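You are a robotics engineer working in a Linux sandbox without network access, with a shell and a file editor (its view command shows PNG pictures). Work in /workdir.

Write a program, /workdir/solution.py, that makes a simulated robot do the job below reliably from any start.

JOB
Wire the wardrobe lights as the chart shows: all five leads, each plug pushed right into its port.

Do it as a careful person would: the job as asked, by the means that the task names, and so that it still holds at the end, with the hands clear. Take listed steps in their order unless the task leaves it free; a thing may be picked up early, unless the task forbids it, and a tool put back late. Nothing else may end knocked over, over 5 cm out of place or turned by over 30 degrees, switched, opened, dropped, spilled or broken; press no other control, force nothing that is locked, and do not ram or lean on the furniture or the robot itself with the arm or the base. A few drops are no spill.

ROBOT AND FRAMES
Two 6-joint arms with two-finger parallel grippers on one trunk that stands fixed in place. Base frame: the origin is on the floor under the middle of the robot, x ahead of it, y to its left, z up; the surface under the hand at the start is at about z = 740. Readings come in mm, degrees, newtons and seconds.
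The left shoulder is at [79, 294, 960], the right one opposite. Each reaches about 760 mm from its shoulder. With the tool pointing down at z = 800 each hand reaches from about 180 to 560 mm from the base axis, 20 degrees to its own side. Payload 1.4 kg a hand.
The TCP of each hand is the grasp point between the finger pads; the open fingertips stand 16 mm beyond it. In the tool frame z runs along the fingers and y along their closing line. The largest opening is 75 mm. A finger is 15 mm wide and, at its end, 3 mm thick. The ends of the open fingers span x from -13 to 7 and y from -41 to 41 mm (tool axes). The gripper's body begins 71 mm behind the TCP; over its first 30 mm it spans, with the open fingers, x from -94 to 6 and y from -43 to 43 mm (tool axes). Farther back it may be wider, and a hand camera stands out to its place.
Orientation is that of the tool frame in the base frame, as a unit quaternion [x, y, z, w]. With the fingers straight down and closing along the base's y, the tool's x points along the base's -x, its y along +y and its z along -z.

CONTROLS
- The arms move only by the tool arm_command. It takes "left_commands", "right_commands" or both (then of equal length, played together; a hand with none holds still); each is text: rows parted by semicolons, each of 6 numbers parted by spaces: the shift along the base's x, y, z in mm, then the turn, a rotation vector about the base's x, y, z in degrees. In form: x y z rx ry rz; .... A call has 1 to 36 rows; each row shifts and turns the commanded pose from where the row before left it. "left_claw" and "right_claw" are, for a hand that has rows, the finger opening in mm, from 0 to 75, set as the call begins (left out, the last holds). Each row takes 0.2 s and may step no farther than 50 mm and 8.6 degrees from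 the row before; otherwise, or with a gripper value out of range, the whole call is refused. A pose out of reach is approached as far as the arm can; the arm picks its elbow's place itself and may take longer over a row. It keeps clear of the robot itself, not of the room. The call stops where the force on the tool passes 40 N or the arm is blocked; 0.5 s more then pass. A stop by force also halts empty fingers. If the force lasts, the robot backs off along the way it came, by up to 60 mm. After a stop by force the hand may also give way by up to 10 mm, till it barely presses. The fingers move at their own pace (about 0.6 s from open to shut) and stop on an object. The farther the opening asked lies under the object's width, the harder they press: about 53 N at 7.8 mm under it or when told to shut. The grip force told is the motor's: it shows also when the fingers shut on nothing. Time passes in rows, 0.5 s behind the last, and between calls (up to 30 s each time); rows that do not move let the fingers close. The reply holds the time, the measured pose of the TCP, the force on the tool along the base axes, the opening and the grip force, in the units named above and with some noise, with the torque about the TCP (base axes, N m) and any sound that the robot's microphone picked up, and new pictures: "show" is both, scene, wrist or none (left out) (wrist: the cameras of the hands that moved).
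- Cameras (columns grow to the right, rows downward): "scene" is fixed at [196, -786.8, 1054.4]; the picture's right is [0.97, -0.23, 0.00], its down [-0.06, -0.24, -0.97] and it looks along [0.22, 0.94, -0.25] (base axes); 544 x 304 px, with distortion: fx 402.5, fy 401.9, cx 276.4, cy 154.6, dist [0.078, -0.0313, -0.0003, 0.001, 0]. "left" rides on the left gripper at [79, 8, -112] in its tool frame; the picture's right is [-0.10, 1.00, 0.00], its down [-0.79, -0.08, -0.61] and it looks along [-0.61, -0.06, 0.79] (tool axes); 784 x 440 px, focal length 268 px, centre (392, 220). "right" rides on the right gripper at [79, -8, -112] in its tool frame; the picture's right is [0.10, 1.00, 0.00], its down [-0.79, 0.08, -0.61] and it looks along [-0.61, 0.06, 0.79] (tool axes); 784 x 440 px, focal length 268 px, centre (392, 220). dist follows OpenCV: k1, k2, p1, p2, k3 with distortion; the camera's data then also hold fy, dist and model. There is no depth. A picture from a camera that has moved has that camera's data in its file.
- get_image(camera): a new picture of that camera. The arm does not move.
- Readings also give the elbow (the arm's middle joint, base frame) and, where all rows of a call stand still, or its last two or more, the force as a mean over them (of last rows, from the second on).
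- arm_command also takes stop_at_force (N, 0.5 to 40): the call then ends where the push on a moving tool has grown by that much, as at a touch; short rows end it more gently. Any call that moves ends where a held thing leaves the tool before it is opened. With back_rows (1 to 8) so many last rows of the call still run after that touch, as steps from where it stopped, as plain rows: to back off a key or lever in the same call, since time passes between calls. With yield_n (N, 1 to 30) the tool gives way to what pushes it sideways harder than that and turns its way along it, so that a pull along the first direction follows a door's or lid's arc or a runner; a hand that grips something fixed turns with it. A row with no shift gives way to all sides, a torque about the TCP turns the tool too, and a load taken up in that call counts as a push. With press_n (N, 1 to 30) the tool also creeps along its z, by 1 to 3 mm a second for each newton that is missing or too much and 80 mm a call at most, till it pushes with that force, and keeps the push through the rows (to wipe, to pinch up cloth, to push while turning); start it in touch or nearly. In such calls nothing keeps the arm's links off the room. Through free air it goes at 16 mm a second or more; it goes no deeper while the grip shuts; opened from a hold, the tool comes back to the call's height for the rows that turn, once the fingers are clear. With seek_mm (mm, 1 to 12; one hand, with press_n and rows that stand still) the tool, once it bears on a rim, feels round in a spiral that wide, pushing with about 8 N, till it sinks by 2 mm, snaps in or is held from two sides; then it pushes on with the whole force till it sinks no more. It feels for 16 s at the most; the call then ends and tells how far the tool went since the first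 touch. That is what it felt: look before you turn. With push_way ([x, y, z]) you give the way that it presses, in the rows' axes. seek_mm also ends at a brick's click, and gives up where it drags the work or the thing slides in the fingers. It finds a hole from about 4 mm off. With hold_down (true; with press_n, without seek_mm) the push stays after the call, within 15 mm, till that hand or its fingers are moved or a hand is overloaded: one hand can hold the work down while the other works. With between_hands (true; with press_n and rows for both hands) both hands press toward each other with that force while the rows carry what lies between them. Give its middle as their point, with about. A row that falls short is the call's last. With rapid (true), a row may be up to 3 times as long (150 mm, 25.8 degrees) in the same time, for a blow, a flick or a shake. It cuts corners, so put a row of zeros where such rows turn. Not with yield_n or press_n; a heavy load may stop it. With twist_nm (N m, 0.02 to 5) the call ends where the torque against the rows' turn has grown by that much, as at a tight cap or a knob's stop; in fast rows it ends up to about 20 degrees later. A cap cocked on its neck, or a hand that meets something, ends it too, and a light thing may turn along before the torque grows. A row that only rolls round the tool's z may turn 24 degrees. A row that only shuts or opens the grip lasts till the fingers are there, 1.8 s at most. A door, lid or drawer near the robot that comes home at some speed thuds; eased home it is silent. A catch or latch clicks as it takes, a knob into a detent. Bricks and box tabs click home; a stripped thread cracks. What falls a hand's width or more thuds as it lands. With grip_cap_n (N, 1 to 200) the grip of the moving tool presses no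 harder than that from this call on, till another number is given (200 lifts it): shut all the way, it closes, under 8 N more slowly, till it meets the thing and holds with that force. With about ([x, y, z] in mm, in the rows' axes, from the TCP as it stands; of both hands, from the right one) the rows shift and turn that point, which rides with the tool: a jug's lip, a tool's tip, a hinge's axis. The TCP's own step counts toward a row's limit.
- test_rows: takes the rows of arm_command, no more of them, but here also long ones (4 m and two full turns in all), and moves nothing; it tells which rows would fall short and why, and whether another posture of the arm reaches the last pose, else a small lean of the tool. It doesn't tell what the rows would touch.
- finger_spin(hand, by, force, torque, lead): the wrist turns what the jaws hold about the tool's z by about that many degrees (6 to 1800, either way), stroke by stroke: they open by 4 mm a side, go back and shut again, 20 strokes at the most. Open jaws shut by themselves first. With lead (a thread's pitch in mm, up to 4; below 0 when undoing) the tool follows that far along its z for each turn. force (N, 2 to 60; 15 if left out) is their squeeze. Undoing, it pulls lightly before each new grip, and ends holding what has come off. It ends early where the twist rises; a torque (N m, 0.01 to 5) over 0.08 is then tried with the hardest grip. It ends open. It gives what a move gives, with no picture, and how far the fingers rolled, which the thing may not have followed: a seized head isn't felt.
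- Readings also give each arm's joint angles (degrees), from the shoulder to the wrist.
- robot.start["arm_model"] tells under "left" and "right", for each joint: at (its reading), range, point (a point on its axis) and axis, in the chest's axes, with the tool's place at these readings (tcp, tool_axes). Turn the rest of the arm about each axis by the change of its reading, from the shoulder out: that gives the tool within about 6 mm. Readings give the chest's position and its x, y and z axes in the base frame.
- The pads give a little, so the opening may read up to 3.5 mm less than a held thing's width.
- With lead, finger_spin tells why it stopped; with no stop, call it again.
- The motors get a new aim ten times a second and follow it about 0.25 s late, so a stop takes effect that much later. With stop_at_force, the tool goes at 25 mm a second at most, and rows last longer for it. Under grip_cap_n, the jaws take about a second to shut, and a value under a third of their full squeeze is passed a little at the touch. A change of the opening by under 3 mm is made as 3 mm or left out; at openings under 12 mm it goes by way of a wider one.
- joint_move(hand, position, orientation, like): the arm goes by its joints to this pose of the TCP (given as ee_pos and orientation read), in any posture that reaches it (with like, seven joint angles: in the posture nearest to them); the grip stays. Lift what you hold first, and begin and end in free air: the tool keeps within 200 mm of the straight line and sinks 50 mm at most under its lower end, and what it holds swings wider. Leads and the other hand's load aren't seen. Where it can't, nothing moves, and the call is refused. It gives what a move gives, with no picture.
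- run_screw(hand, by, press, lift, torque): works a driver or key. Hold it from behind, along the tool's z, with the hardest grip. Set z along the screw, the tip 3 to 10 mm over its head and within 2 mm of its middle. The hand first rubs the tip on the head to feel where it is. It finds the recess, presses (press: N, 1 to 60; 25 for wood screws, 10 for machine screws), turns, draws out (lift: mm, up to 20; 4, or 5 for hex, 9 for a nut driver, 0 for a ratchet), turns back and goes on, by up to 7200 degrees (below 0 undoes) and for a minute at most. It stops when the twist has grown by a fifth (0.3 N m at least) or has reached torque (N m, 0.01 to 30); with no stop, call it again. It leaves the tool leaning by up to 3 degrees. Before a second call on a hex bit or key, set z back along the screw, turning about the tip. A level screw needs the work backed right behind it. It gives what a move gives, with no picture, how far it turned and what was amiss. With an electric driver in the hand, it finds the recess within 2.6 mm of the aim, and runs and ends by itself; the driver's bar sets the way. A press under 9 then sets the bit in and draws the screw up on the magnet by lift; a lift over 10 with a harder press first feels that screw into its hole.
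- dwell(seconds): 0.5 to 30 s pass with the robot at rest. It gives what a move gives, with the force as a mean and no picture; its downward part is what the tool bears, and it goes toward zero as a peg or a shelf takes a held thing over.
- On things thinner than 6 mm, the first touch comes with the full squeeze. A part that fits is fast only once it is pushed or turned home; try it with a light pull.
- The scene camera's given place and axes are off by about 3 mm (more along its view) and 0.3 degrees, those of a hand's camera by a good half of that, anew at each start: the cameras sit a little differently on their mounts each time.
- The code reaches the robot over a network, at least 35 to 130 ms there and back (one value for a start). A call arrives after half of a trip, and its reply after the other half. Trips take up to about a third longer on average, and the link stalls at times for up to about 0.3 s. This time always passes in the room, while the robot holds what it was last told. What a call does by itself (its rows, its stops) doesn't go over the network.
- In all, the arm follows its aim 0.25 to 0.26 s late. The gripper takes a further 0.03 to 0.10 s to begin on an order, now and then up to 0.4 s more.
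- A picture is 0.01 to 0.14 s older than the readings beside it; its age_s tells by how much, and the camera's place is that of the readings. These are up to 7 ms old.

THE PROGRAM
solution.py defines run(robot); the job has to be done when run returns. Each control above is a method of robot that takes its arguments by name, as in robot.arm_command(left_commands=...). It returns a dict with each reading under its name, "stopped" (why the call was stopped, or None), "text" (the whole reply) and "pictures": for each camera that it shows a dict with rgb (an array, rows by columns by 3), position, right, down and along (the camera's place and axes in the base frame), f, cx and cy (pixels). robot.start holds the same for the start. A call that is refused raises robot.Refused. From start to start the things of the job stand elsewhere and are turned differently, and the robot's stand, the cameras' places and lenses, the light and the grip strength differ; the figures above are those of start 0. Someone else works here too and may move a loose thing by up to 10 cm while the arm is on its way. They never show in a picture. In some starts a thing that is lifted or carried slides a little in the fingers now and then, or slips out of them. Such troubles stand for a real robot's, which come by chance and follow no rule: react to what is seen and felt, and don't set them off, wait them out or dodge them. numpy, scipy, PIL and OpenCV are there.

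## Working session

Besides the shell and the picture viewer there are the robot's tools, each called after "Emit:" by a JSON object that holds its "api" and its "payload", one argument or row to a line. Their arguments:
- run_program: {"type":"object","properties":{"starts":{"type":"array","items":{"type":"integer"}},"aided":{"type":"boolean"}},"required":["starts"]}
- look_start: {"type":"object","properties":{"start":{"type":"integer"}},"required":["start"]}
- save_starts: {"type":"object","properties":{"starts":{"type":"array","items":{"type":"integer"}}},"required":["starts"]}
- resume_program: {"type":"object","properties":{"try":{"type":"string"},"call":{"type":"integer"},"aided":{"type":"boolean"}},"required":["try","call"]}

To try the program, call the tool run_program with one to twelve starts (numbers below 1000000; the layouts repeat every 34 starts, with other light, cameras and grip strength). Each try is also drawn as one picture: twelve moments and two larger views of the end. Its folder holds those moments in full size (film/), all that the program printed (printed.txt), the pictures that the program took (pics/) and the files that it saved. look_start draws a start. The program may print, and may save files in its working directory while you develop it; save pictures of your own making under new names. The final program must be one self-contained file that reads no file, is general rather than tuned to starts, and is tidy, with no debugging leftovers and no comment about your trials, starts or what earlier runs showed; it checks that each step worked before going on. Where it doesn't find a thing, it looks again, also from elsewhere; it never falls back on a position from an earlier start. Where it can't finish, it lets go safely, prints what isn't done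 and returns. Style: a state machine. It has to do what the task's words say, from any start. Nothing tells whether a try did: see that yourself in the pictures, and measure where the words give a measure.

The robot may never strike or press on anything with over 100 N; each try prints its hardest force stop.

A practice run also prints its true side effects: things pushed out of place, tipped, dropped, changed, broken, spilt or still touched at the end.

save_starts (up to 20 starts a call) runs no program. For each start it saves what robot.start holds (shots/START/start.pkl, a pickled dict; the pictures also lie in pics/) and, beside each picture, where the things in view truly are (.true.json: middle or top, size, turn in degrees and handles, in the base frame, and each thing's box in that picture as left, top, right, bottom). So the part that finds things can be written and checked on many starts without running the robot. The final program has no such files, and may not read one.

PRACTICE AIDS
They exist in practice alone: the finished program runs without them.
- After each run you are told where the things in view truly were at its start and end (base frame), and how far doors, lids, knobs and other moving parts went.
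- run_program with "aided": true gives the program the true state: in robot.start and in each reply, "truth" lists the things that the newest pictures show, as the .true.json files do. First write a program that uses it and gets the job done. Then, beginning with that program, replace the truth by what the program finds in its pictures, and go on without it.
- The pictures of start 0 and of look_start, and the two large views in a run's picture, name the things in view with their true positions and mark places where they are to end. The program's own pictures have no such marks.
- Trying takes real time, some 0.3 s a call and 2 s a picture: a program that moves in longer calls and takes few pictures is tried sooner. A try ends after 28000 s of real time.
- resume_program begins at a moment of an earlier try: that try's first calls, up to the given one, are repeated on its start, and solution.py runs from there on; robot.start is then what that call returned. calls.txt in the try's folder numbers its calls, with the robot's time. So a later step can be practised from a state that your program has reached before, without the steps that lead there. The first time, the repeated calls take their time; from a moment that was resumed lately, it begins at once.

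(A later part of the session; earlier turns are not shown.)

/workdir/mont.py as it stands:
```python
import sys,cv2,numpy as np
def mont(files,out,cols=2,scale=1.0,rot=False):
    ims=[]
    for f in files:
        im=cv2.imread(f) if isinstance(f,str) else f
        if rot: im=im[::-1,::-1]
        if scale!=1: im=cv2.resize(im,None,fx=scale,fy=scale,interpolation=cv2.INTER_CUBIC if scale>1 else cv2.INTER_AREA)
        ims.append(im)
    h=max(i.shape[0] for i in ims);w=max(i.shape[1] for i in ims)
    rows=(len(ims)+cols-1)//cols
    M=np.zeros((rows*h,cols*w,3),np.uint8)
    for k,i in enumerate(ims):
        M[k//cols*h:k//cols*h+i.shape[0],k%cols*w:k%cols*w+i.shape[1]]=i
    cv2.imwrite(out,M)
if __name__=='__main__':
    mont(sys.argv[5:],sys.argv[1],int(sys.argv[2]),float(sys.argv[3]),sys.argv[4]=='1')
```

View /workdir/v/a.png

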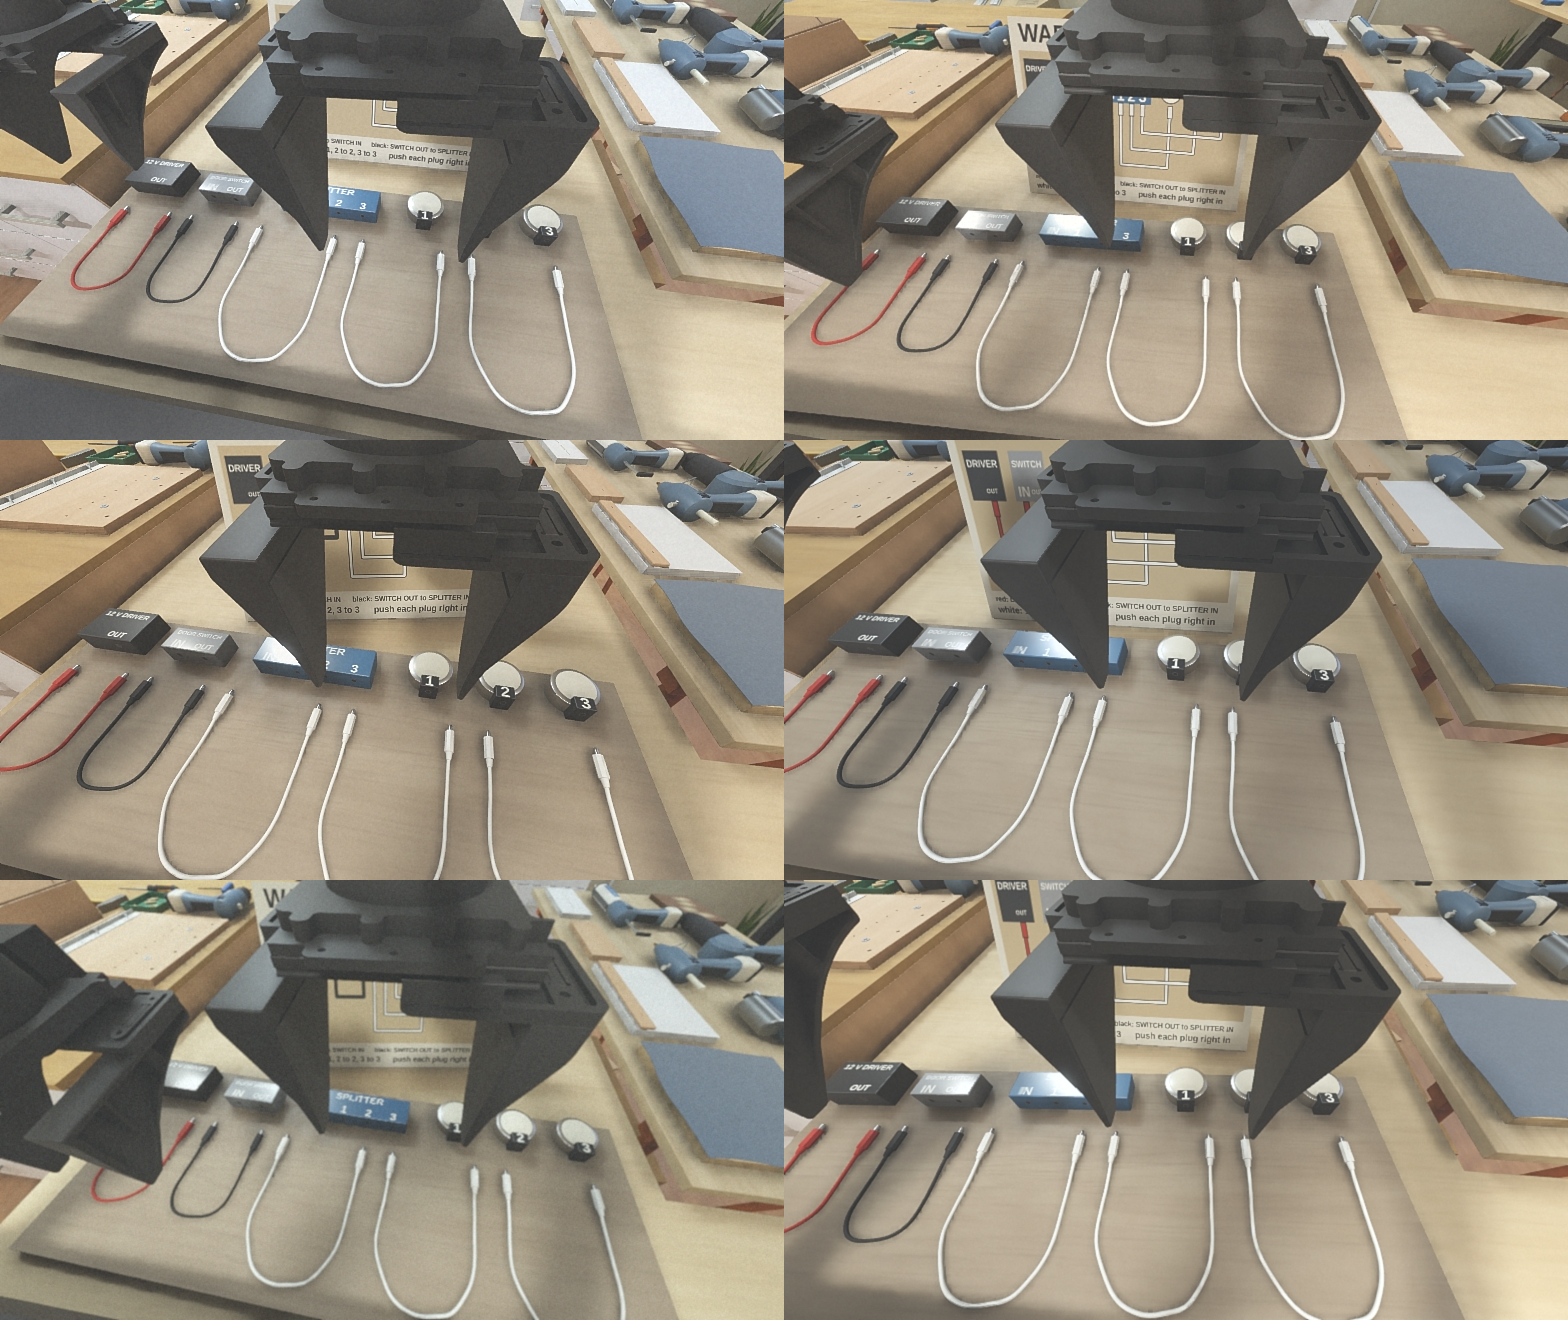

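View /workdir/v/b.png

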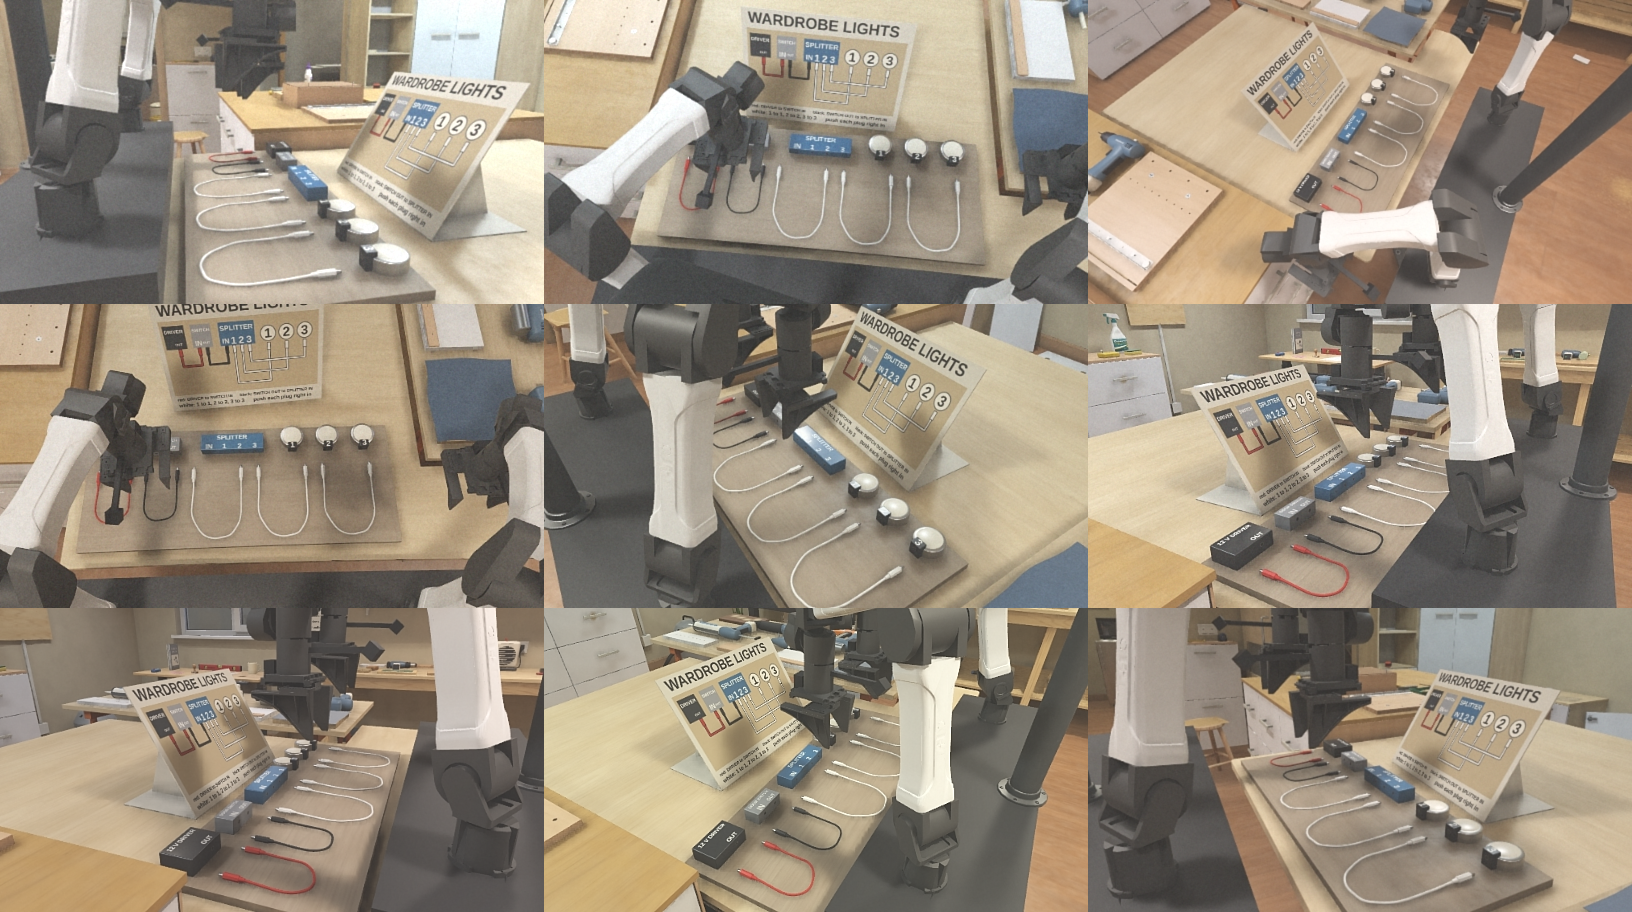

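```bash
cd /workdir; cat > chart.py <<'E'
import json,pickle,numpy as np,cv2
from mont import mont
def proj(p,P):
    P=np.asarray(P,float).reshape(-1,3)-np.array(p['position'])
    X=np.stack([P@np.array(p['right']),P@np.array(p['down']),P@np.array(p['along'])],1)
    K=np.array([[p['f'],0,p['cx']],[0,p.get('fy',p['f']),p['cy']],[0,0,1]])
    return cv2.projectPoints(X,np.zeros(3),np.zeros(3),K,np.array(p.get('dist',np.zeros(5)),float))[0].reshape(-1,2)
ims=[]
for s in range(34):
    d=pickle.load(open(f'shots/{s}/start.pkl','rb'))
    T={}
    for c in ['scene','left','right']:
        for t in json.load(open(f'shots/{s}/pics/000_{c}.true.json'))['things']:
            T[(t['name'],tuple(t['centre']))]=t
    pl=np.array([t['centre'] for t in T.values() if 'plug' in t['name']])
    c=pl.mean(0)
    p=d['pictures']['scene']
    u=proj(p,[c[0]+210,c[1]-90,850])[0]
    dist=np.linalg.norm(np.array([c[0]+210,c[1]-90,850])-p['position'])
    r=p['f']*230/dist
    M=np.array([[150/r,0,150-u[0]*150/r],[0,150/r,120-u[1]*150/r]])*1.0
    im=cv2.warpAffine(p['rgb'][...,::-1],M,(300,260),flags=cv2.INTER_CUBIC)
    cv2.putText(im,str(s),(3,15),0,0.5,(0,0,255),2)
    ims.append(im)
mont(ims,'v/a.png',6)
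E
python3 chart.py
```

```text
(no output)
```

View /workdir/v/a.png

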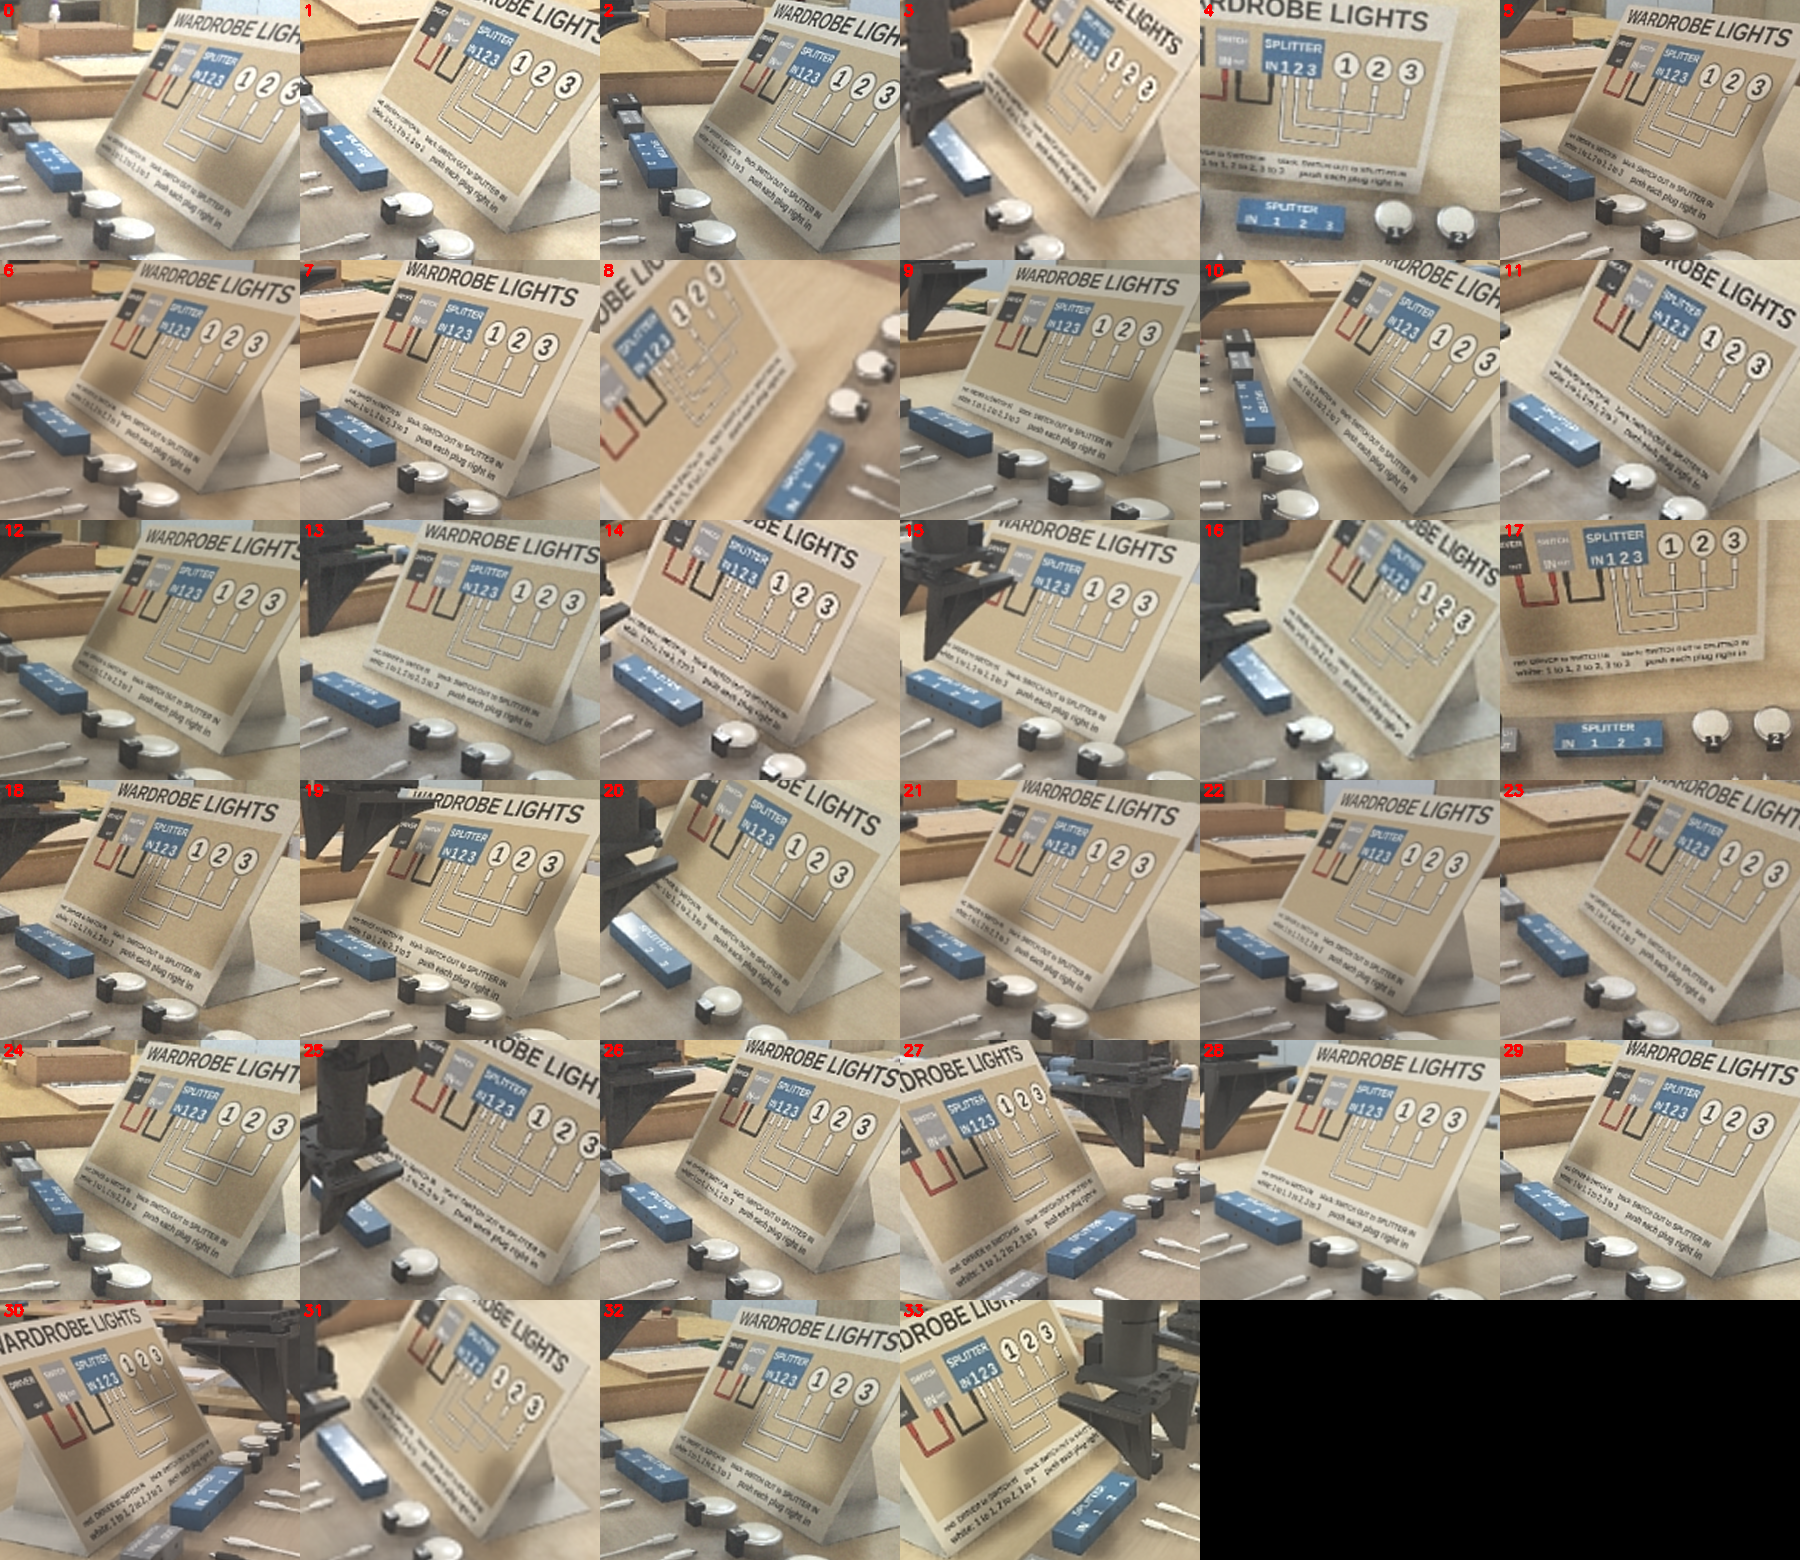

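```bash
cd /workdir; cat > solution.py <<'E'
import numpy as np, pickle
from scipy.spatial.transform import Rotation as Rot
DOWN=np.diag([-1.,1,-1])
def run(robot):
    st=dict(robot.start); log=[]
    print(dir(robot))
    def rec(tag,r):
        st.update(r); log.append((tag,{k:v for k,v in r.items() if k!='pictures'}))
    def pose(h): return np.array(st[h+'_ee_pos']),Rot.from_quat(st[h+'_orientation'])
    cmd={h:pose(h) for h in('left','right')}
    def go(h,p,R=DOWN,show='none',claw=None,speed=25):
        p0,R0=cmd[h]; R=Rot.from_matrix(R)
        d=np.array(p)-p0; w=(R*R0.inv()).as_rotvec(degrees=True)
        n=int(max(1,np.ceil(np.linalg.norm(d)/speed),np.ceil(np.linalg.norm(w)/6)))
        rows=';'.join([' '.join('%.3f'%v for v in np.r_[d,w]/n)]*n+['0 0 0 0 0 0']*2)
        kw={h+'_commands':rows}
        if claw is not None: kw[h+'_claw']=claw
        r=robot.arm_command(show=show,**kw); rec(('go',h,list(p)),r)
        cmd[h]=(np.array(p,float),R)
        q,Q=pose(h)
        print(h,'t',r['t'],'aim',p,'err',np.round(q-p,1),np.round((Q*R.inv()).as_rotvec(degrees=True),1),'F',r[h+'_force'],r['stopped'])
        return r
    r=go('left',[337,204,962]); print(r['text']); print(r.keys())
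    go('left',[337,204,962])
    go('left',[337,204,962])
    go('left',[400,340,880],show='wrist')
    go('left',[420,370,810],show='wrist')
    go('left',[420,330,800],show='wrist')
    go('left',[420,250,800],show='wrist')
    go('left',[420,130,800],show='wrist')
    go('left',[420,60,800],show='wrist')
    go('left',[400,60,800],show='wrist',claw=10)
    go('left',[400,60,800])
    for k in range(5): go('left',[400+k+1,60,800])
    for k in range(5): go('left',[405,60+k+1,800])
    for k in range(5): go('left',[405,65,800+k+1])
    go('left',[380,200,900],show='wrist',claw=75)
    go('left',[300,350,950])
    go('right',[380,-100,900],show='wrist')
    go('right',[420,20,800],show='wrist')
    go('right',[420,-110,800],show='wrist')
    go('right',[420,-200,800],show='wrist')
    go('right',[420,-290,800],show='both')
    go('right',[377,-147,800],show='wrist',claw=30)
    go('right',[377,-147,785],show='wrist',claw=30)
    print(st['text'])
    pickle.dump(log,open('log.pkl','wb'))
E
```

```text
(no output)
```

Emit:
{"api": "run_program", "payload": {
  "starts": [0],
  "aided": true
}}

```text
start 0: the program ran to its end; ended at 55 s after 35 calls; force stops 0; side effects: none; picture: runs/004_start0/film.png
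truly, at the start (base frame, mm): red light lead middle [302.0, 351.0, 758.0]; red barrel plug middle [379.0, 390.0, 760.0], turned -90.0 degrees; red barrel plug middle [379.0, 310.0, 760.0], turned -90.0 degrees; black light lead middle [301.0, 231.0, 758.0]; black barrel plug middle [379.0, 270.0, 760.0], turned -90.0 degrees; black barrel plug middle [378.0, 190.0, 760.0], turned -90.0 degrees; white light lead middle [272.0, 86.0, 757.0]; white barrel plug middle [378.0, 147.0, 760.0], turned -90.0 degrees; white barrel plug middle [377.0, 23.0, 760.0], turned -90.0 degrees; white light lead middle [271.0, -84.0, 757.0]; white barrel plug middle [377.0, -23.0, 760.0], turned -90.0 degrees; white barrel plug middle [376.0, -147.0, 760.0], turned -90.0 degrees; white light lead middle [270.0, -254.0, 757.0]; white barrel plug middle [376.0, -193.0, 760.0], turned -90.0 degrees; white barrel plug middle [375.0, -317.0, 760.0], turned -90.0 degrees; wardrobe light panel middle [347.0, 26.0, 763.0], turned -90.0 degrees
truly, at the end (base frame, mm): red light lead middle [302.0, 351.0, 758.0]; red barrel plug middle [379.0, 390.0, 760.0], turned -90.0 degrees; red barrel plug middle [379.0, 310.0, 760.0], turned -90.0 degrees; black light lead middle [301.0, 231.0, 758.0]; black barrel plug middle [379.0, 270.0, 760.0], turned -90.0 degrees; black barrel plug middle [378.0, 190.0, 760.0], turned -90.0 degrees; white light lead middle [272.0, 86.0, 757.0]; white barrel plug middle [378.0, 147.0, 760.0], turned -90.0 degrees; white barrel plug middle [377.0, 23.0, 760.0], turned -90.0 degrees; white light lead middle [271.0, -84.0, 757.0]; white barrel plug middle [377.0, -23.0, 760.0], turned -90.0 degrees; white barrel plug middle [376.0, -147.0, 760.0], turned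 -90.0 degrees; white light lead middle [270.0, -254.0, 757.0]; white barrel plug middle [376.0, -193.0, 760.0], turned -90.0 degrees; white barrel plug middle [375.0, -317.0, 760.0], turned -90.0 degrees; wardrobe light panel middle [347.0, 26.0, 763.0], turned -90.0 degrees
[405, 62, 800] err [-3.8  0.3 -5.5] [ 0.1  1.  -0.1] F [-0.1, 0.4, -0.5] None
left t 27.0 aim [405, 63, 800] err [-3.7 -0.5 -5.4] [0.1 1.  0. ] F [1.0, -0.5, -0.5] None
left t 28.2 aim [405, 64, 800] err [-3.4 -1.1 -5.3] [0.1 1.  0. ] F [1.7, -2.0, -1.3] None
left t 29.4 aim [405, 65, 800] err [-3.1 -1.6 -4.9] [ 0.   1.  -0.1] F [1.8, -1.8, -0.9] None
left t 30.6 aim [405, 65, 801] err [-3.2 -1.8 -5.7] [ 0.   0.9 -0.1] F [2.0, -1.3, -1.5] None
left t 31.8 aim [405, 65, 802] err [-3.2 -1.7 -6.6] [ 0.   0.9 -0.1] F [0.8, -0.8, 0.0] None
left t 33.0 aim [405, 65, 803] err [-2.8 -1.7 -6.6] [ 0.   0.9 -0.1] F [0.2, -1.4, -0.4] None
left t 34.2 aim [405, 65, 804] err [-3.1 -1.5 -6.7] [ 0.   0.9 -0.1] F [1.3, 0.1, -1.5] None
left t 35.4 aim [405, 65, 805] err [-3.6 -1.4 -7.5] [ 0.1  1.  -0.1] F [0.3, -0.6, -1.2] None
left t 37.8 aim [380, 200, 900] err [ 3.5 -2.4 -2.1] [-0.2  0.1  0. ] F [1.9, -0.2, 0.0] None
left t 40.4 aim [300, 350, 950] err [ 3.8 -0.1 -0.7] [ 0.2 -0.1  0. ] F [1.2, 0.7, 0.7] None
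right t 42.8 aim [380, -100, 900] err [-5.7 -1.1  1.4] [0.1 0.3 0. ] F [-3.0, -1.2, -0.7] None
right t 45.3 aim [420, 20, 800] err [ 0.2 -1.1  2.7] [ 0.8 -0.3  0.1] F [-4.1, -2.8, 0.3] None
right t 47.5 aim [420, -110, 800] err [-3.3  1.6 -6.2] [-0.3  1.   0. ] F [1.7, 2.3, -0.3] None
right t 49.3 aim [420, -200, 800] err [-2.7  2.  -5.9] [-0.3  0.9  0. ] F [3.0, 0.1, -0.9] None
right t 51.1 aim [420, -290, 800] err [-1.9  0.5 -3.4] [-0.5  0.8  0. ] F [1.3, 1.2, -0.9] None
right t 53.4 aim [377, -147, 800] err [-2.7 -4.3 -3.9] [-0.3  0.9  0.1] F [0.9, 0.4, -0.8] None
right t 54.6 aim [377, -147, 785] err [ 3.  -0.5  6.2] [ 0.5 -0.9  0. ] F [-0.5, -0.1, 0.8] None
t: 54.6
left_ee_pos: [303.3, 350.2, 949.0]
left_orientation: [-0.001, 1.0, 0.002, 0.0]
left_force: [2.2, 0.6, -0.4]
left_mean force: [1.52, -0.05, 0.26]
left_torque: [0.01, -0.01, 0.02]
left_grip_width: 75.1
left_gripper_force: 0.0
left_joint angles: [-9.8, 4.6, 0.0, 106.8, 68.5, 90.2, -9.7]
left_elbow: [101.1, 307.1, 1223.0]
right_ee_pos: [380.0, -147.5, 791.2]
right_orientation: [0.0, 1.0, 0.004, 0.008]
right_force: [-0.5, -0.1, 0.8]
right_mean force: [0.48, 0.09, 1.11]
right_torque: [0.0, 0.03, 0.02]
right_grip_width: 29.9
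right_gripper_force: 0.0
right_joint angles: [22.7, 37.2, 0.0, 99.8, 42.0, 89.9, 22.7]
right_elbow: [226.0, -230.9, 1170.1]
right joints allow a turn about the tool's z of: [90.0, -150.0]
chest position: [-0.2, -0.1, 960.0]
chest axes: [[1.0, 0.0, 0.0], [0.0, 1.0, 0.0], [0.0, 0.0, 1.0]]
```

```bash
cd /workdir; ls runs/004_start0 runs/004_start0/pics; head -60 runs/004_start0/printed.txt; head -5 runs/004_start0/calls.txt
```

```text
runs/004_start0:
calls.txt
film
film.png
log.pkl
pics
printed.txt
solution.py

runs/004_start0/pics:
000_left.json
000_left.png
000_right.json
000_right.png
000_scene.json
000_scene.png
004_left.json
004_left.png
006_left.json
006_left.png
007_left.json
007_left.png
008_left.json
008_left.png
010_left.json
010_left.png
011_left.json
011_left.png
012_left.json
012_left.png
033_left.json
033_left.png
036_right.json
036_right.png
037_right.json
037_right.png
038_right.json
038_right.png
040_right.json
040_right.png
041_right.json
041_right.png
041_scene.json
041_scene.png
042_right.json
042_right.png
043_right.json
043_right.png
['Refused', '__class__', '__delattr__', '__dict__', '__dir__', '__doc__', '__eq__', '__firstlineno__', '__format__', '__ge__', '__getattr__', '__getattribute__', '__getstate__', '__gt__', '__hash__', '__init__', '__init_subclass__', '__le__', '__lt__', '__module__', '__ne__', '__new__', '__reduce__', '__reduce_ex__', '__repr__', '__setattr__', '__sizeof__', '__static_attributes__', '__str__', '__subclasshook__', '__weakref__', '_answer', '_n', 'start']
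left t 1.2 aim [337, 204, 962] err [0.  0.3 0.4] [-0.5 -0.1 -0.1] F [-0.4, 0.0, 0.1] None
t: 1.2
left_ee_pos: [337.0, 204.3, 962.4]
left_orientation: [0.001, 1.0, -0.004, 0.001]
left_force: [-0.4, 0.0, 0.1]
left_mean force: [-0.31, 0.52, -0.1]
left_torque: [-0.04, 0.01, 0.03]
left_grip_width: 75.1
left_gripper_force: 0.0
left_joint angles: [16.5, 13.6, 0.0, 93.3, 72.9, 89.7, 16.4]
left_elbow: [139.1, 277.0, 1216.9]
right_ee_pos: [261.2, -77.0, 1010.3]
right_orientation: [0.0, 1.0, 0.007, 0.0]
right_force: [-0.9, 0.0, -0.6]
right_mean force: [0.22, -0.1, 0.15]
right_torque: [0.04, 0.05, 0.01]
right_grip_width: 75.1
right_gripper_force: 0.0
right_joint angles: [42.0, 13.0, 0.0, 83.2, 83.4, 89.4, 42.0]
right_elbow: [118.9, -246.9, 1217.0]
left joints allow a turn about the tool's z of: [140.0, -100.0]
chest position: [-0.2, -0.1, 960.0]
chest axes: [[1.0, 0.0, 0.0], [0.0, 1.0, 0.0], [0.0, 0.0, 1.0]]
dict_keys(['stopped', 'text', 't', 'left_ee_pos', 'left_orientation', 'left_force', 'left_mean force', 'left_torque', 'left_grip_width', 'left_gripper_force', 'left_joint angles', 'left_elbow', 'right_ee_pos', 'right_orientation', 'right_force', 'right_mean force', 'right_torque', 'right_grip_width', 'right_gripper_force', 'right_joint angles', 'right_elbow', "left joints allow a turn about the tool's z of", 'chest position', 'chest axes', 'truth', 'pictures'])
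left t 2.4 aim [337, 204, 962] err [0.  0.2 0.4] [-0.5 -0.1 -0.1] F [0.2, -0.2, -0.4] None
left t 3.6 aim [337, 204, 962] err [0.  0.2 0.4] [-0.5 -0.1 -0.1] F [0.0, -0.6, 0.9] None
left t 6.0 aim [400, 340, 880] err [-1.4 -3.3  1.6] [0.  0.3 0.1] F [-2.6, -0.9, -0.9] None
left t 7.8 aim [420, 370, 810] err [-1.7 -2.   3.6] [0.1 0.2 0.1] F [-1.9, 0.0, 0.2] None
left t 9.3 aim [420, 330, 800] err [3.5 1.7 5.9] [ 0.1 -0.6 -0.1] F [-0.8, 0.4, 1.1] None
left t 11.1 aim [420, 250, 800] err [-0.5  0.5  2.2] [-0.2 -0.1  0. ] F [-1.7, 1.3, 0.6] None
left t 13.1 aim [420, 130, 800] err [0.2 1.  2. ] [-0.6 -0.3 -0.2] F [-3.1, 2.2, 0.7] None
left t 14.7 aim [420, 60, 800] err [-0.1  0.3  2.5] [-0.7 -0.2 -0.1] F [-1.9, 2.0, -0.8] None
left t 16.0 aim [400, 60, 800] err [-2.   2.5 -7.7] [ 0.3  1.5 -0.2] F [3.4, -2.3, -0.7] None
left t 17.3 aim [400, 60, 800] err [-2.1  2.4 -7.7] [ 0.3  1.5 -0.2] F [2.4, -1.1, 0.0] None
left t 18.5 aim [401, 60, 800] err [-3.1  2.4 -7.6] [ 0.3  1.5 -0.2] F [1.7, 0.1, -1.4] None
left t 19.7 aim [402, 60, 800] err [-4.1  2.5 -7.6] [ 0.3  1.5 -0.2] F [0.2, -0.3, -1.0] None
left t 20.9 aim [403, 60, 800] err [-4.7  2.6 -7.3] [ 0.3  1.4 -0.2] F [0.4, -0.3, -1.6] None
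left t 22.1 aim [404, 60, 800] err [-5.5  2.6 -7. ] [ 0.3  1.4 -0.2] F [-0.5, 0.2, -2.3] None
left t 23.3 aim [405, 60, 800] err [-4.5  1.7 -5.6] [ 0.1  1.1 -0.2] F [-1.3, 0.9, -2.0] None
left t 24.6 aim [405, 61, 800] err [-4.2  0.9 -5.5] [ 0.1  1.1 -0.1] F [-0.8, 0.3, -1.4] None
left t 25.8 aim [405, 62, 800] err [-3.8  0.3 -5.5] [ 0.1  1.  -0.1] F [-0.1, 0.4, -0.5] None
left t 27.0 aim [405, 63, 800] err [-3.7 -0.5 -5.4] [0.1 1.  0. ] F [1.0, -0.5, -0.5] None
left t 28.2 aim [405, 64, 800] err [-3.4 -1.1 -5.3] [0.1 1.  0. ] F [1.7, -2.0, -1.3] None
left t 29.4 aim [405, 65, 800] err [-3.1 -1.6 -4.9] [ 0.   1.  -0.1] F [1.8, -1.8, -0.9] None
left t 30.6 aim [405, 65, 801] err [-3.2 -1.8 -5.7] [ 0.   0.9 -0.1] F [2.0, -1.3, -1.5] None
left t 31.8 aim [405, 65, 802] err [-3.2 -1.7 -6.6] [ 0.   0.9 -0.1] F [0.8, -0.8, 0.0] None
left t 33.0 aim [405, 65, 803] err [-2.8 -1.7 -6.6] [ 0.   0.9 -0.1] F [0.2, -1.4, -0.4] None
left t 34.2 aim [405, 65, 804] err [-3.1 -1.5 -6.7] [ 0.   0.9 -0.1] F [1.3, 0.1, -1.5] None
left t 35.4 aim [405, 65, 805] err [-3.6 -1.4 -7.5] [ 0.1  1.  -0.1] F [0.3, -0.6, -1.2] None
left t 37.8 aim [380, 200, 900] err [ 3.5 -2.4 -2.1] [-0.2  0.1  0. ] F [1.9, -0.2, 0.0] None
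left t 40.4 aim [300, 350, 950] err [ 3.8 -0.1 -0.7] [ 0.2 -0.1  0. ] F [1.2, 0.7, 0.7] None
right t 42.8 aim [380, -100, 900] err [-5.7 -1.1  1.4] [0.1 0.3 0. ] F [-3.0, -1.2, -0.7] None
right t 45.3 aim [420, 20, 800] err [ 0.2 -1.1  2.7] [ 0.8 -0.3  0.1] F [-4.1, -2.8, 0.3] None
right t 47.5 aim [420, -110, 800] err [-3.3  1.6 -6.2] [-0.3  1.   0. ] F [1.7, 2.3, -0.3] None
right t 49.3 aim [420, -200, 800] err [-2.7  2.  -5.9] [-0.3  0.9  0. ] F [3.0, 0.1, -0.9] None
right t 51.1 aim [420, -290, 800] err [-1.9  0.5 -3.4] [-0.5  0.8  0. ] F [1.3, 1.2, -0.9] None
right t 53.4 aim [377, -147, 800] err [-2.7 -4.3 -3.9] [-0.3  0.9  0.1] F [0.9, 0.4, -0.8] None
right t 54.6 aim [377, -147, 785] err [ 3.  -0.5  6.2] [ 0.5 -0.9  0. ] F [-0.5, -0.1, 0.8] None
t: 54.6
1 1.2 s arm_command
2 2.4 s arm_command
3 3.6 s arm_command
4 6.0 s arm_command
5 7.8 s arm_command
```

```bash
cd /workdir; P=runs/004_start0/pics; python3 mont.py v/a.png 2 1 1 $P/{004,006,008,010,012}_left.png $P/{037,040,043}_right.png
```

```text
(no output)
```

View /workdir/v/a.png

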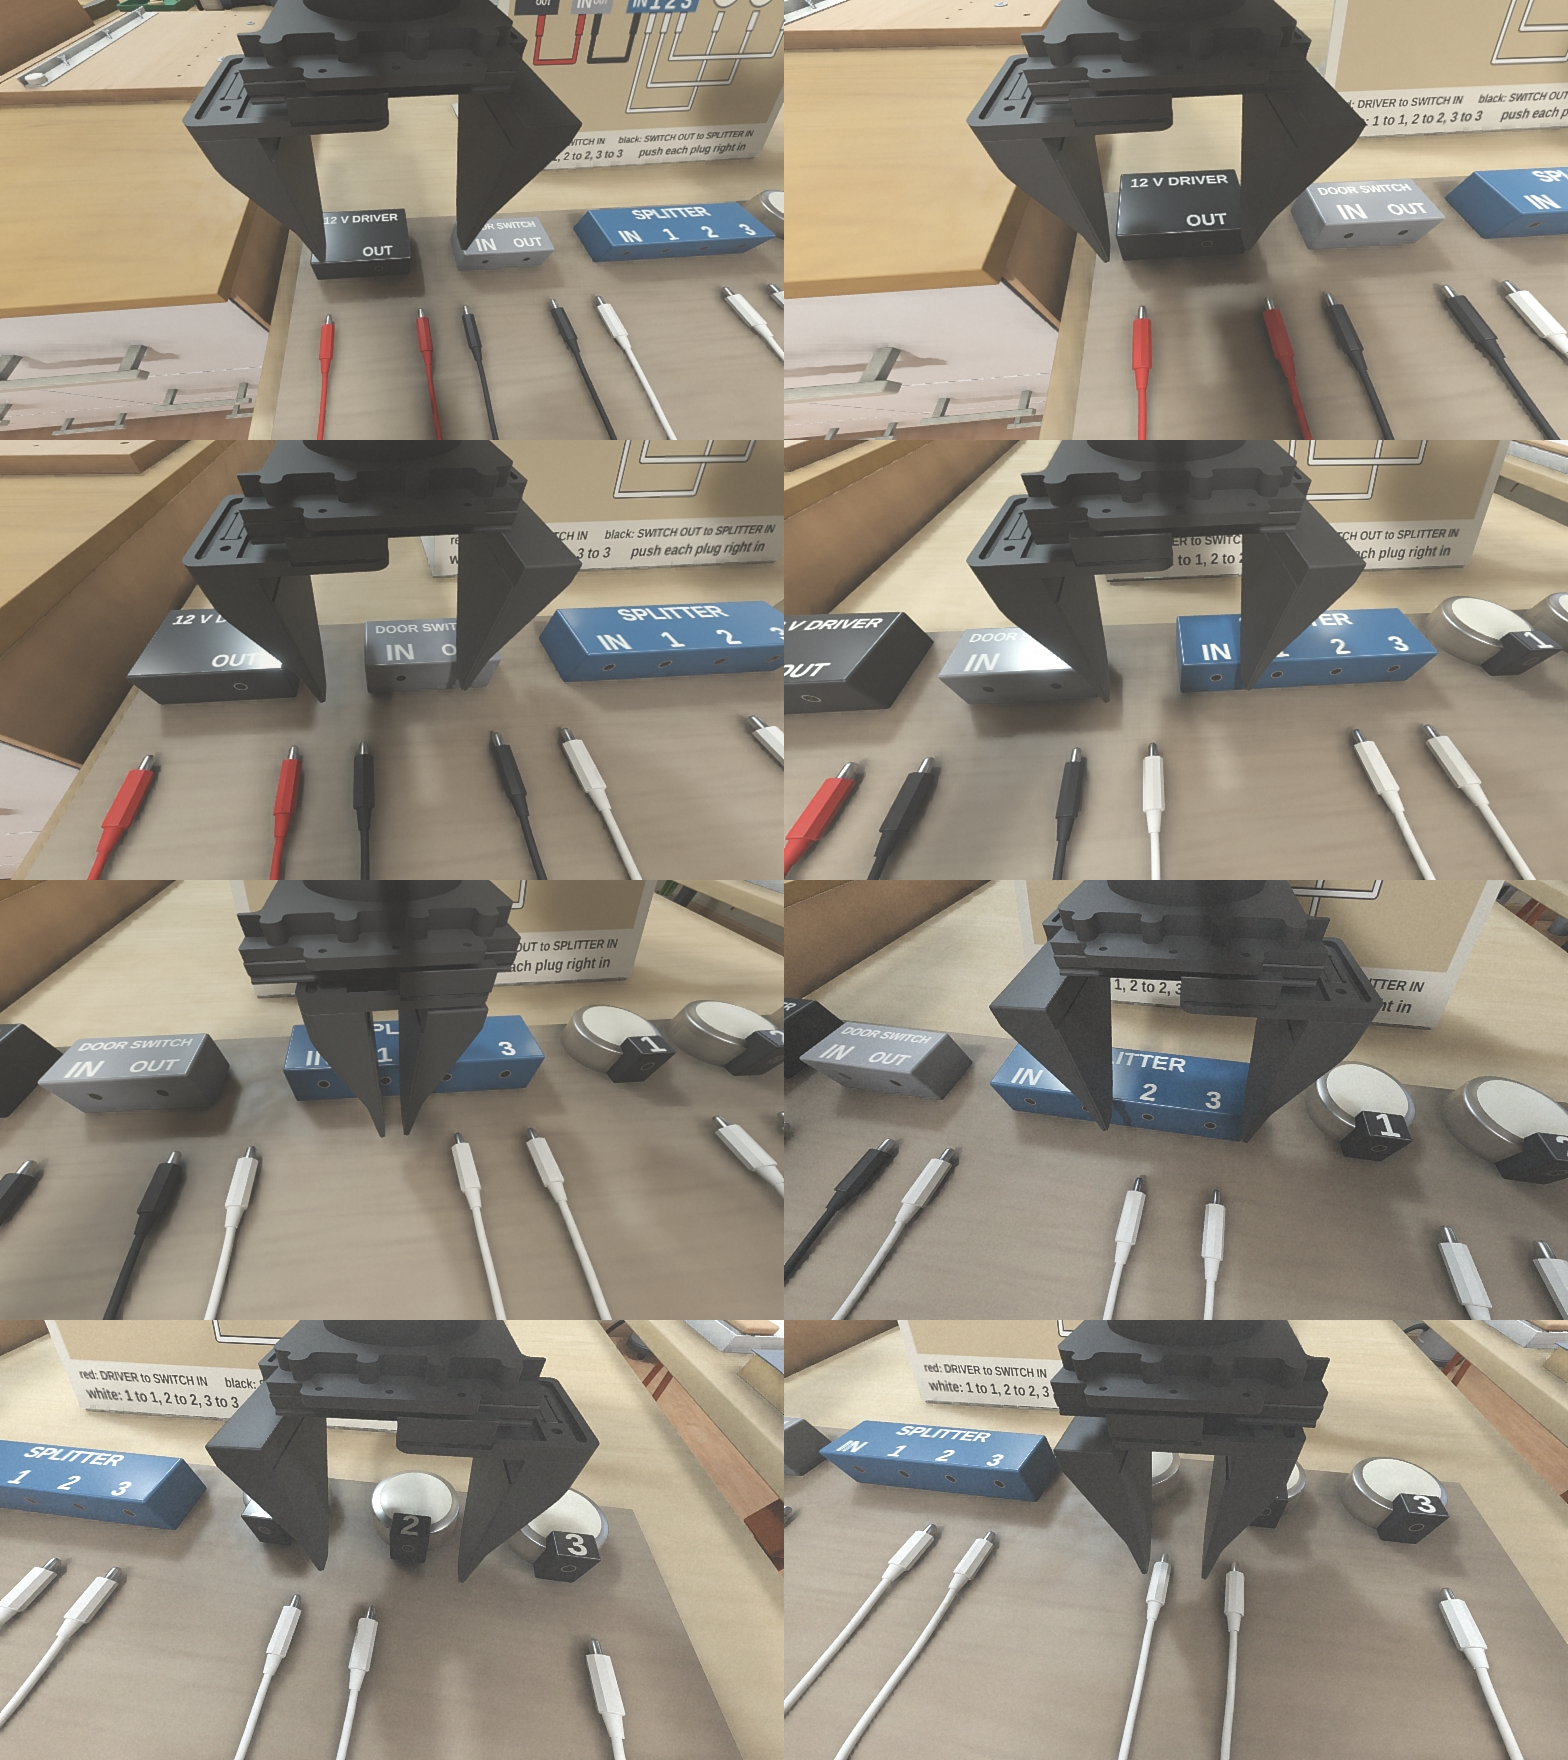

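```bash
cd /workdir; cat > zoom.py <<'E'
import sys,cv2,numpy as np
def zoom(im,x0,y0,x1,y1,s,grid=True,gain=1.0):
    c=im[y0:y1,x0:x1]
    if gain!=1: c=(255*(c/255.)**(1/gain)).astype(np.uint8)
    z=cv2.resize(c,None,fx=s,fy=s,interpolation=cv2.INTER_CUBIC)
    if grid:
        for x in range((x0+19)//20*20,x1,20):
            cv2.line(z,(int((x-x0+.5)*s),0),(int((x-x0+.5)*s),8),(0,255,255)); cv2.putText(z,str(x),(int((x-x0+.5)*s)-10,20),0,0.35,(0,255,255))
        for y in range((y0+19)//20*20,y1,20):
            cv2.line(z,(0,int((y-y0+.5)*s)),(8,int((y-y0+.5)*s)),(0,255,255)); cv2.putText(z,str(y),(10,int((y-y0+.5)*s)+4),0,0.35,(0,255,255))
    return z
E
python3 - <<'E'
import cv2
from zoom import zoom
from mont import mont
P='runs/004_start0/pics/'
a=cv2.imread(P+'010_left.png')[::-1,::-1].copy()
b=cv2.imread(P+'040_right.png')[::-1,::-1].copy()
mont([zoom(a,270,160,470,400,4,gain=1.3),zoom(b,330,140,530,380,4,gain=1.3)],'v/a.png',2)
E
```

```text
(no output)
```

View /workdir/v/a.png

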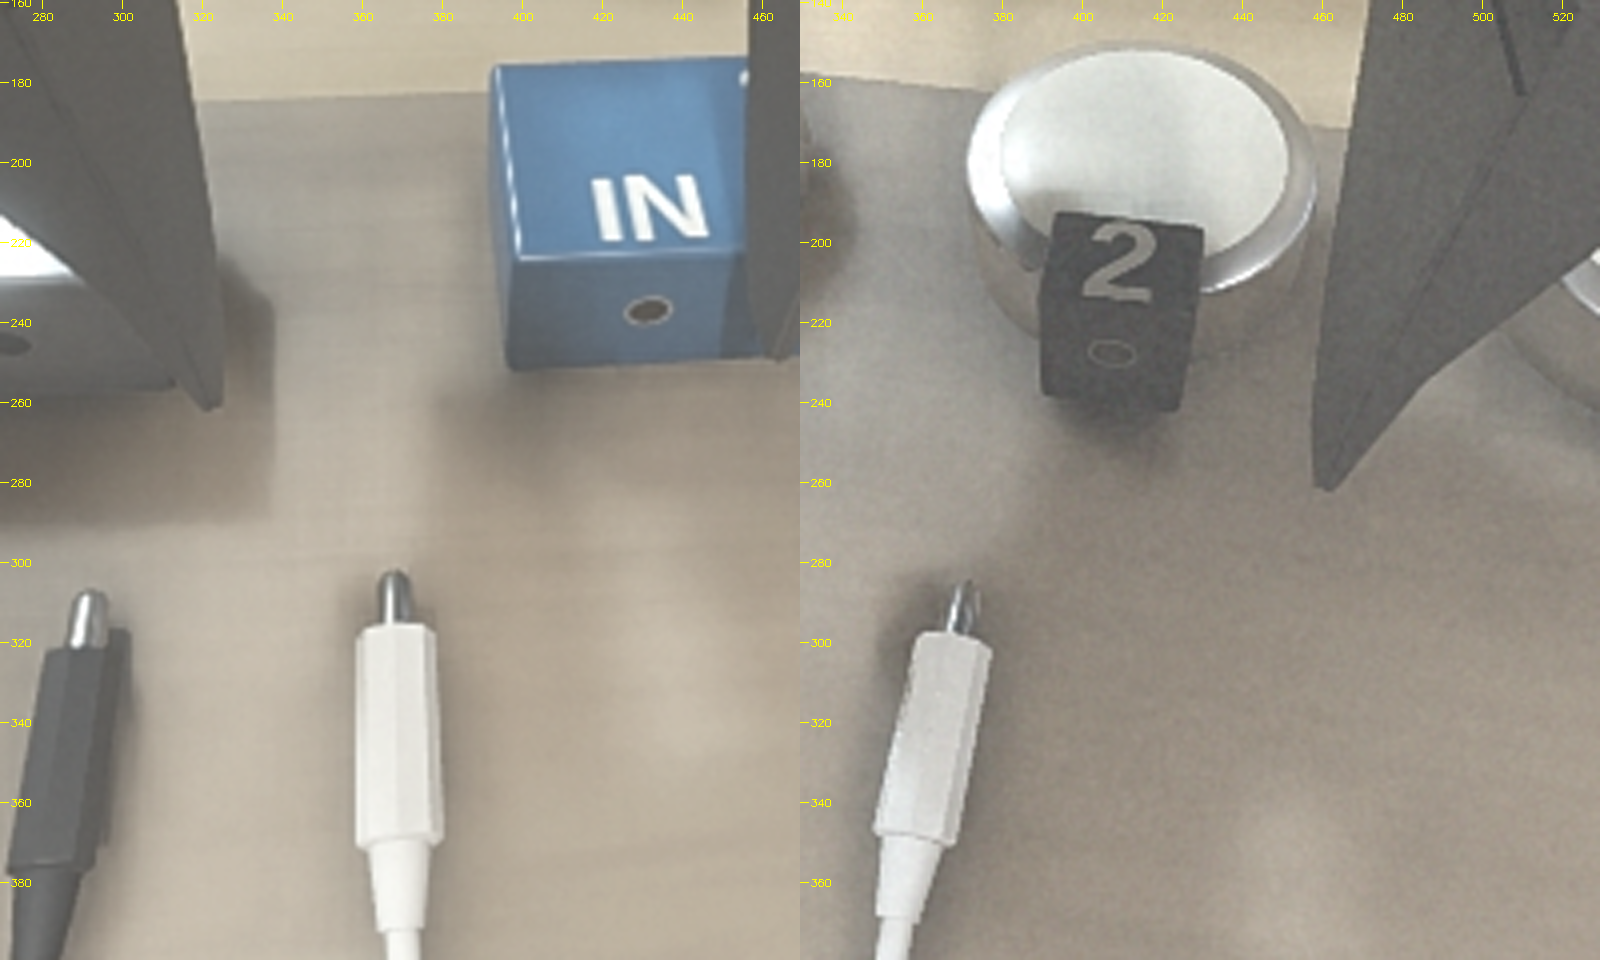

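```bash
cd /workdir; cat > util.py <<'E'
import json,pickle,numpy as np,cv2
def things(s):
    T={}
    for c in ['scene','left','right']:
        for t in json.load(open(f'shots/{s}/pics/000_{c}.true.json'))['things']:
            T[(t['name'],tuple(t['centre']))]=t
    return list(T.values())
PY=np.array([365,285,245,165,122,-2,-48,-172,-218,-342.])
def panel_true(s):
    pl=np.array(sorted([t['centre'] for t in things(s%34) if 'plug' in t['name']],key=lambda c:-c[1]))
    A=np.stack([np.ones(10),PY],1)
    a=np.linalg.lstsq(A,pl[:,:2],rcond=None)[0]
    ey=a[1]/np.linalg.norm(a[1]); ex=np.array([ey[1],-ey[0]])
    T=np.eye(4);T[:2,0]=ex;T[:2,1]=ey;T[:2,3]=a[0]-30*ex;T[2,3]=755
    return T
def proj(p,P):
    P=np.asarray(P,float).reshape(-1,3)-np.array(p['position'])
    X=np.stack([P@np.array(p['right']),P@np.array(p['down']),P@np.array(p['along'])],1)
    K=np.array([[p['f'],0,p['cx']-.5],[0,p.get('fy',p['f']),p['cy']-.5],[0,0,1]])
    return cv2.projectPoints(X,np.zeros(3),np.zeros(3),K,np.array(p.get('dist',np.zeros(5)),float))[0].reshape(-1,2)
E
python3 - <<'E'
from util import *
from mont import mont
ims=[]
for s,z in [(17,25),(4,25),(8,25),(8,0)]:
    d=pickle.load(open(f'shots/{s}/start.pkl','rb'));p=d['pictures']['scene'];T=panel_true(s)
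    ys=np.arange(420,-420,-.5);xs=np.arange(200,0,-.5)
    Y,X=np.meshgrid(ys,xs);P=np.stack([X,Y,0*X+z,0*X+1],-1).reshape(-1,4)@T.T
    uv=proj(p,P[:,:3]).reshape(*X.shape,2).astype(np.float32)
    im=cv2.remap(p['rgb'][...,::-1].copy(),uv[...,0],uv[...,1],cv2.INTER_CUBIC)
    for y in range(400,-401,-50): cv2.line(im,((420-y)*2,0),((420-y)*2,400),(0,255,255));cv2.putText(im,str(y),((420-y)*2,12),0,.4,(0,0,255))
    for x in range(50,200,50): cv2.line(im,(0,(200-x)*2),(1680,(200-x)*2),(0,255,255));cv2.putText(im,str(x),(0,(200-x)*2),0,.4,(0,0,255))
    ims.append(im)
mont(ims,'v/a.png',1)
E
```

```text
(no output)
```

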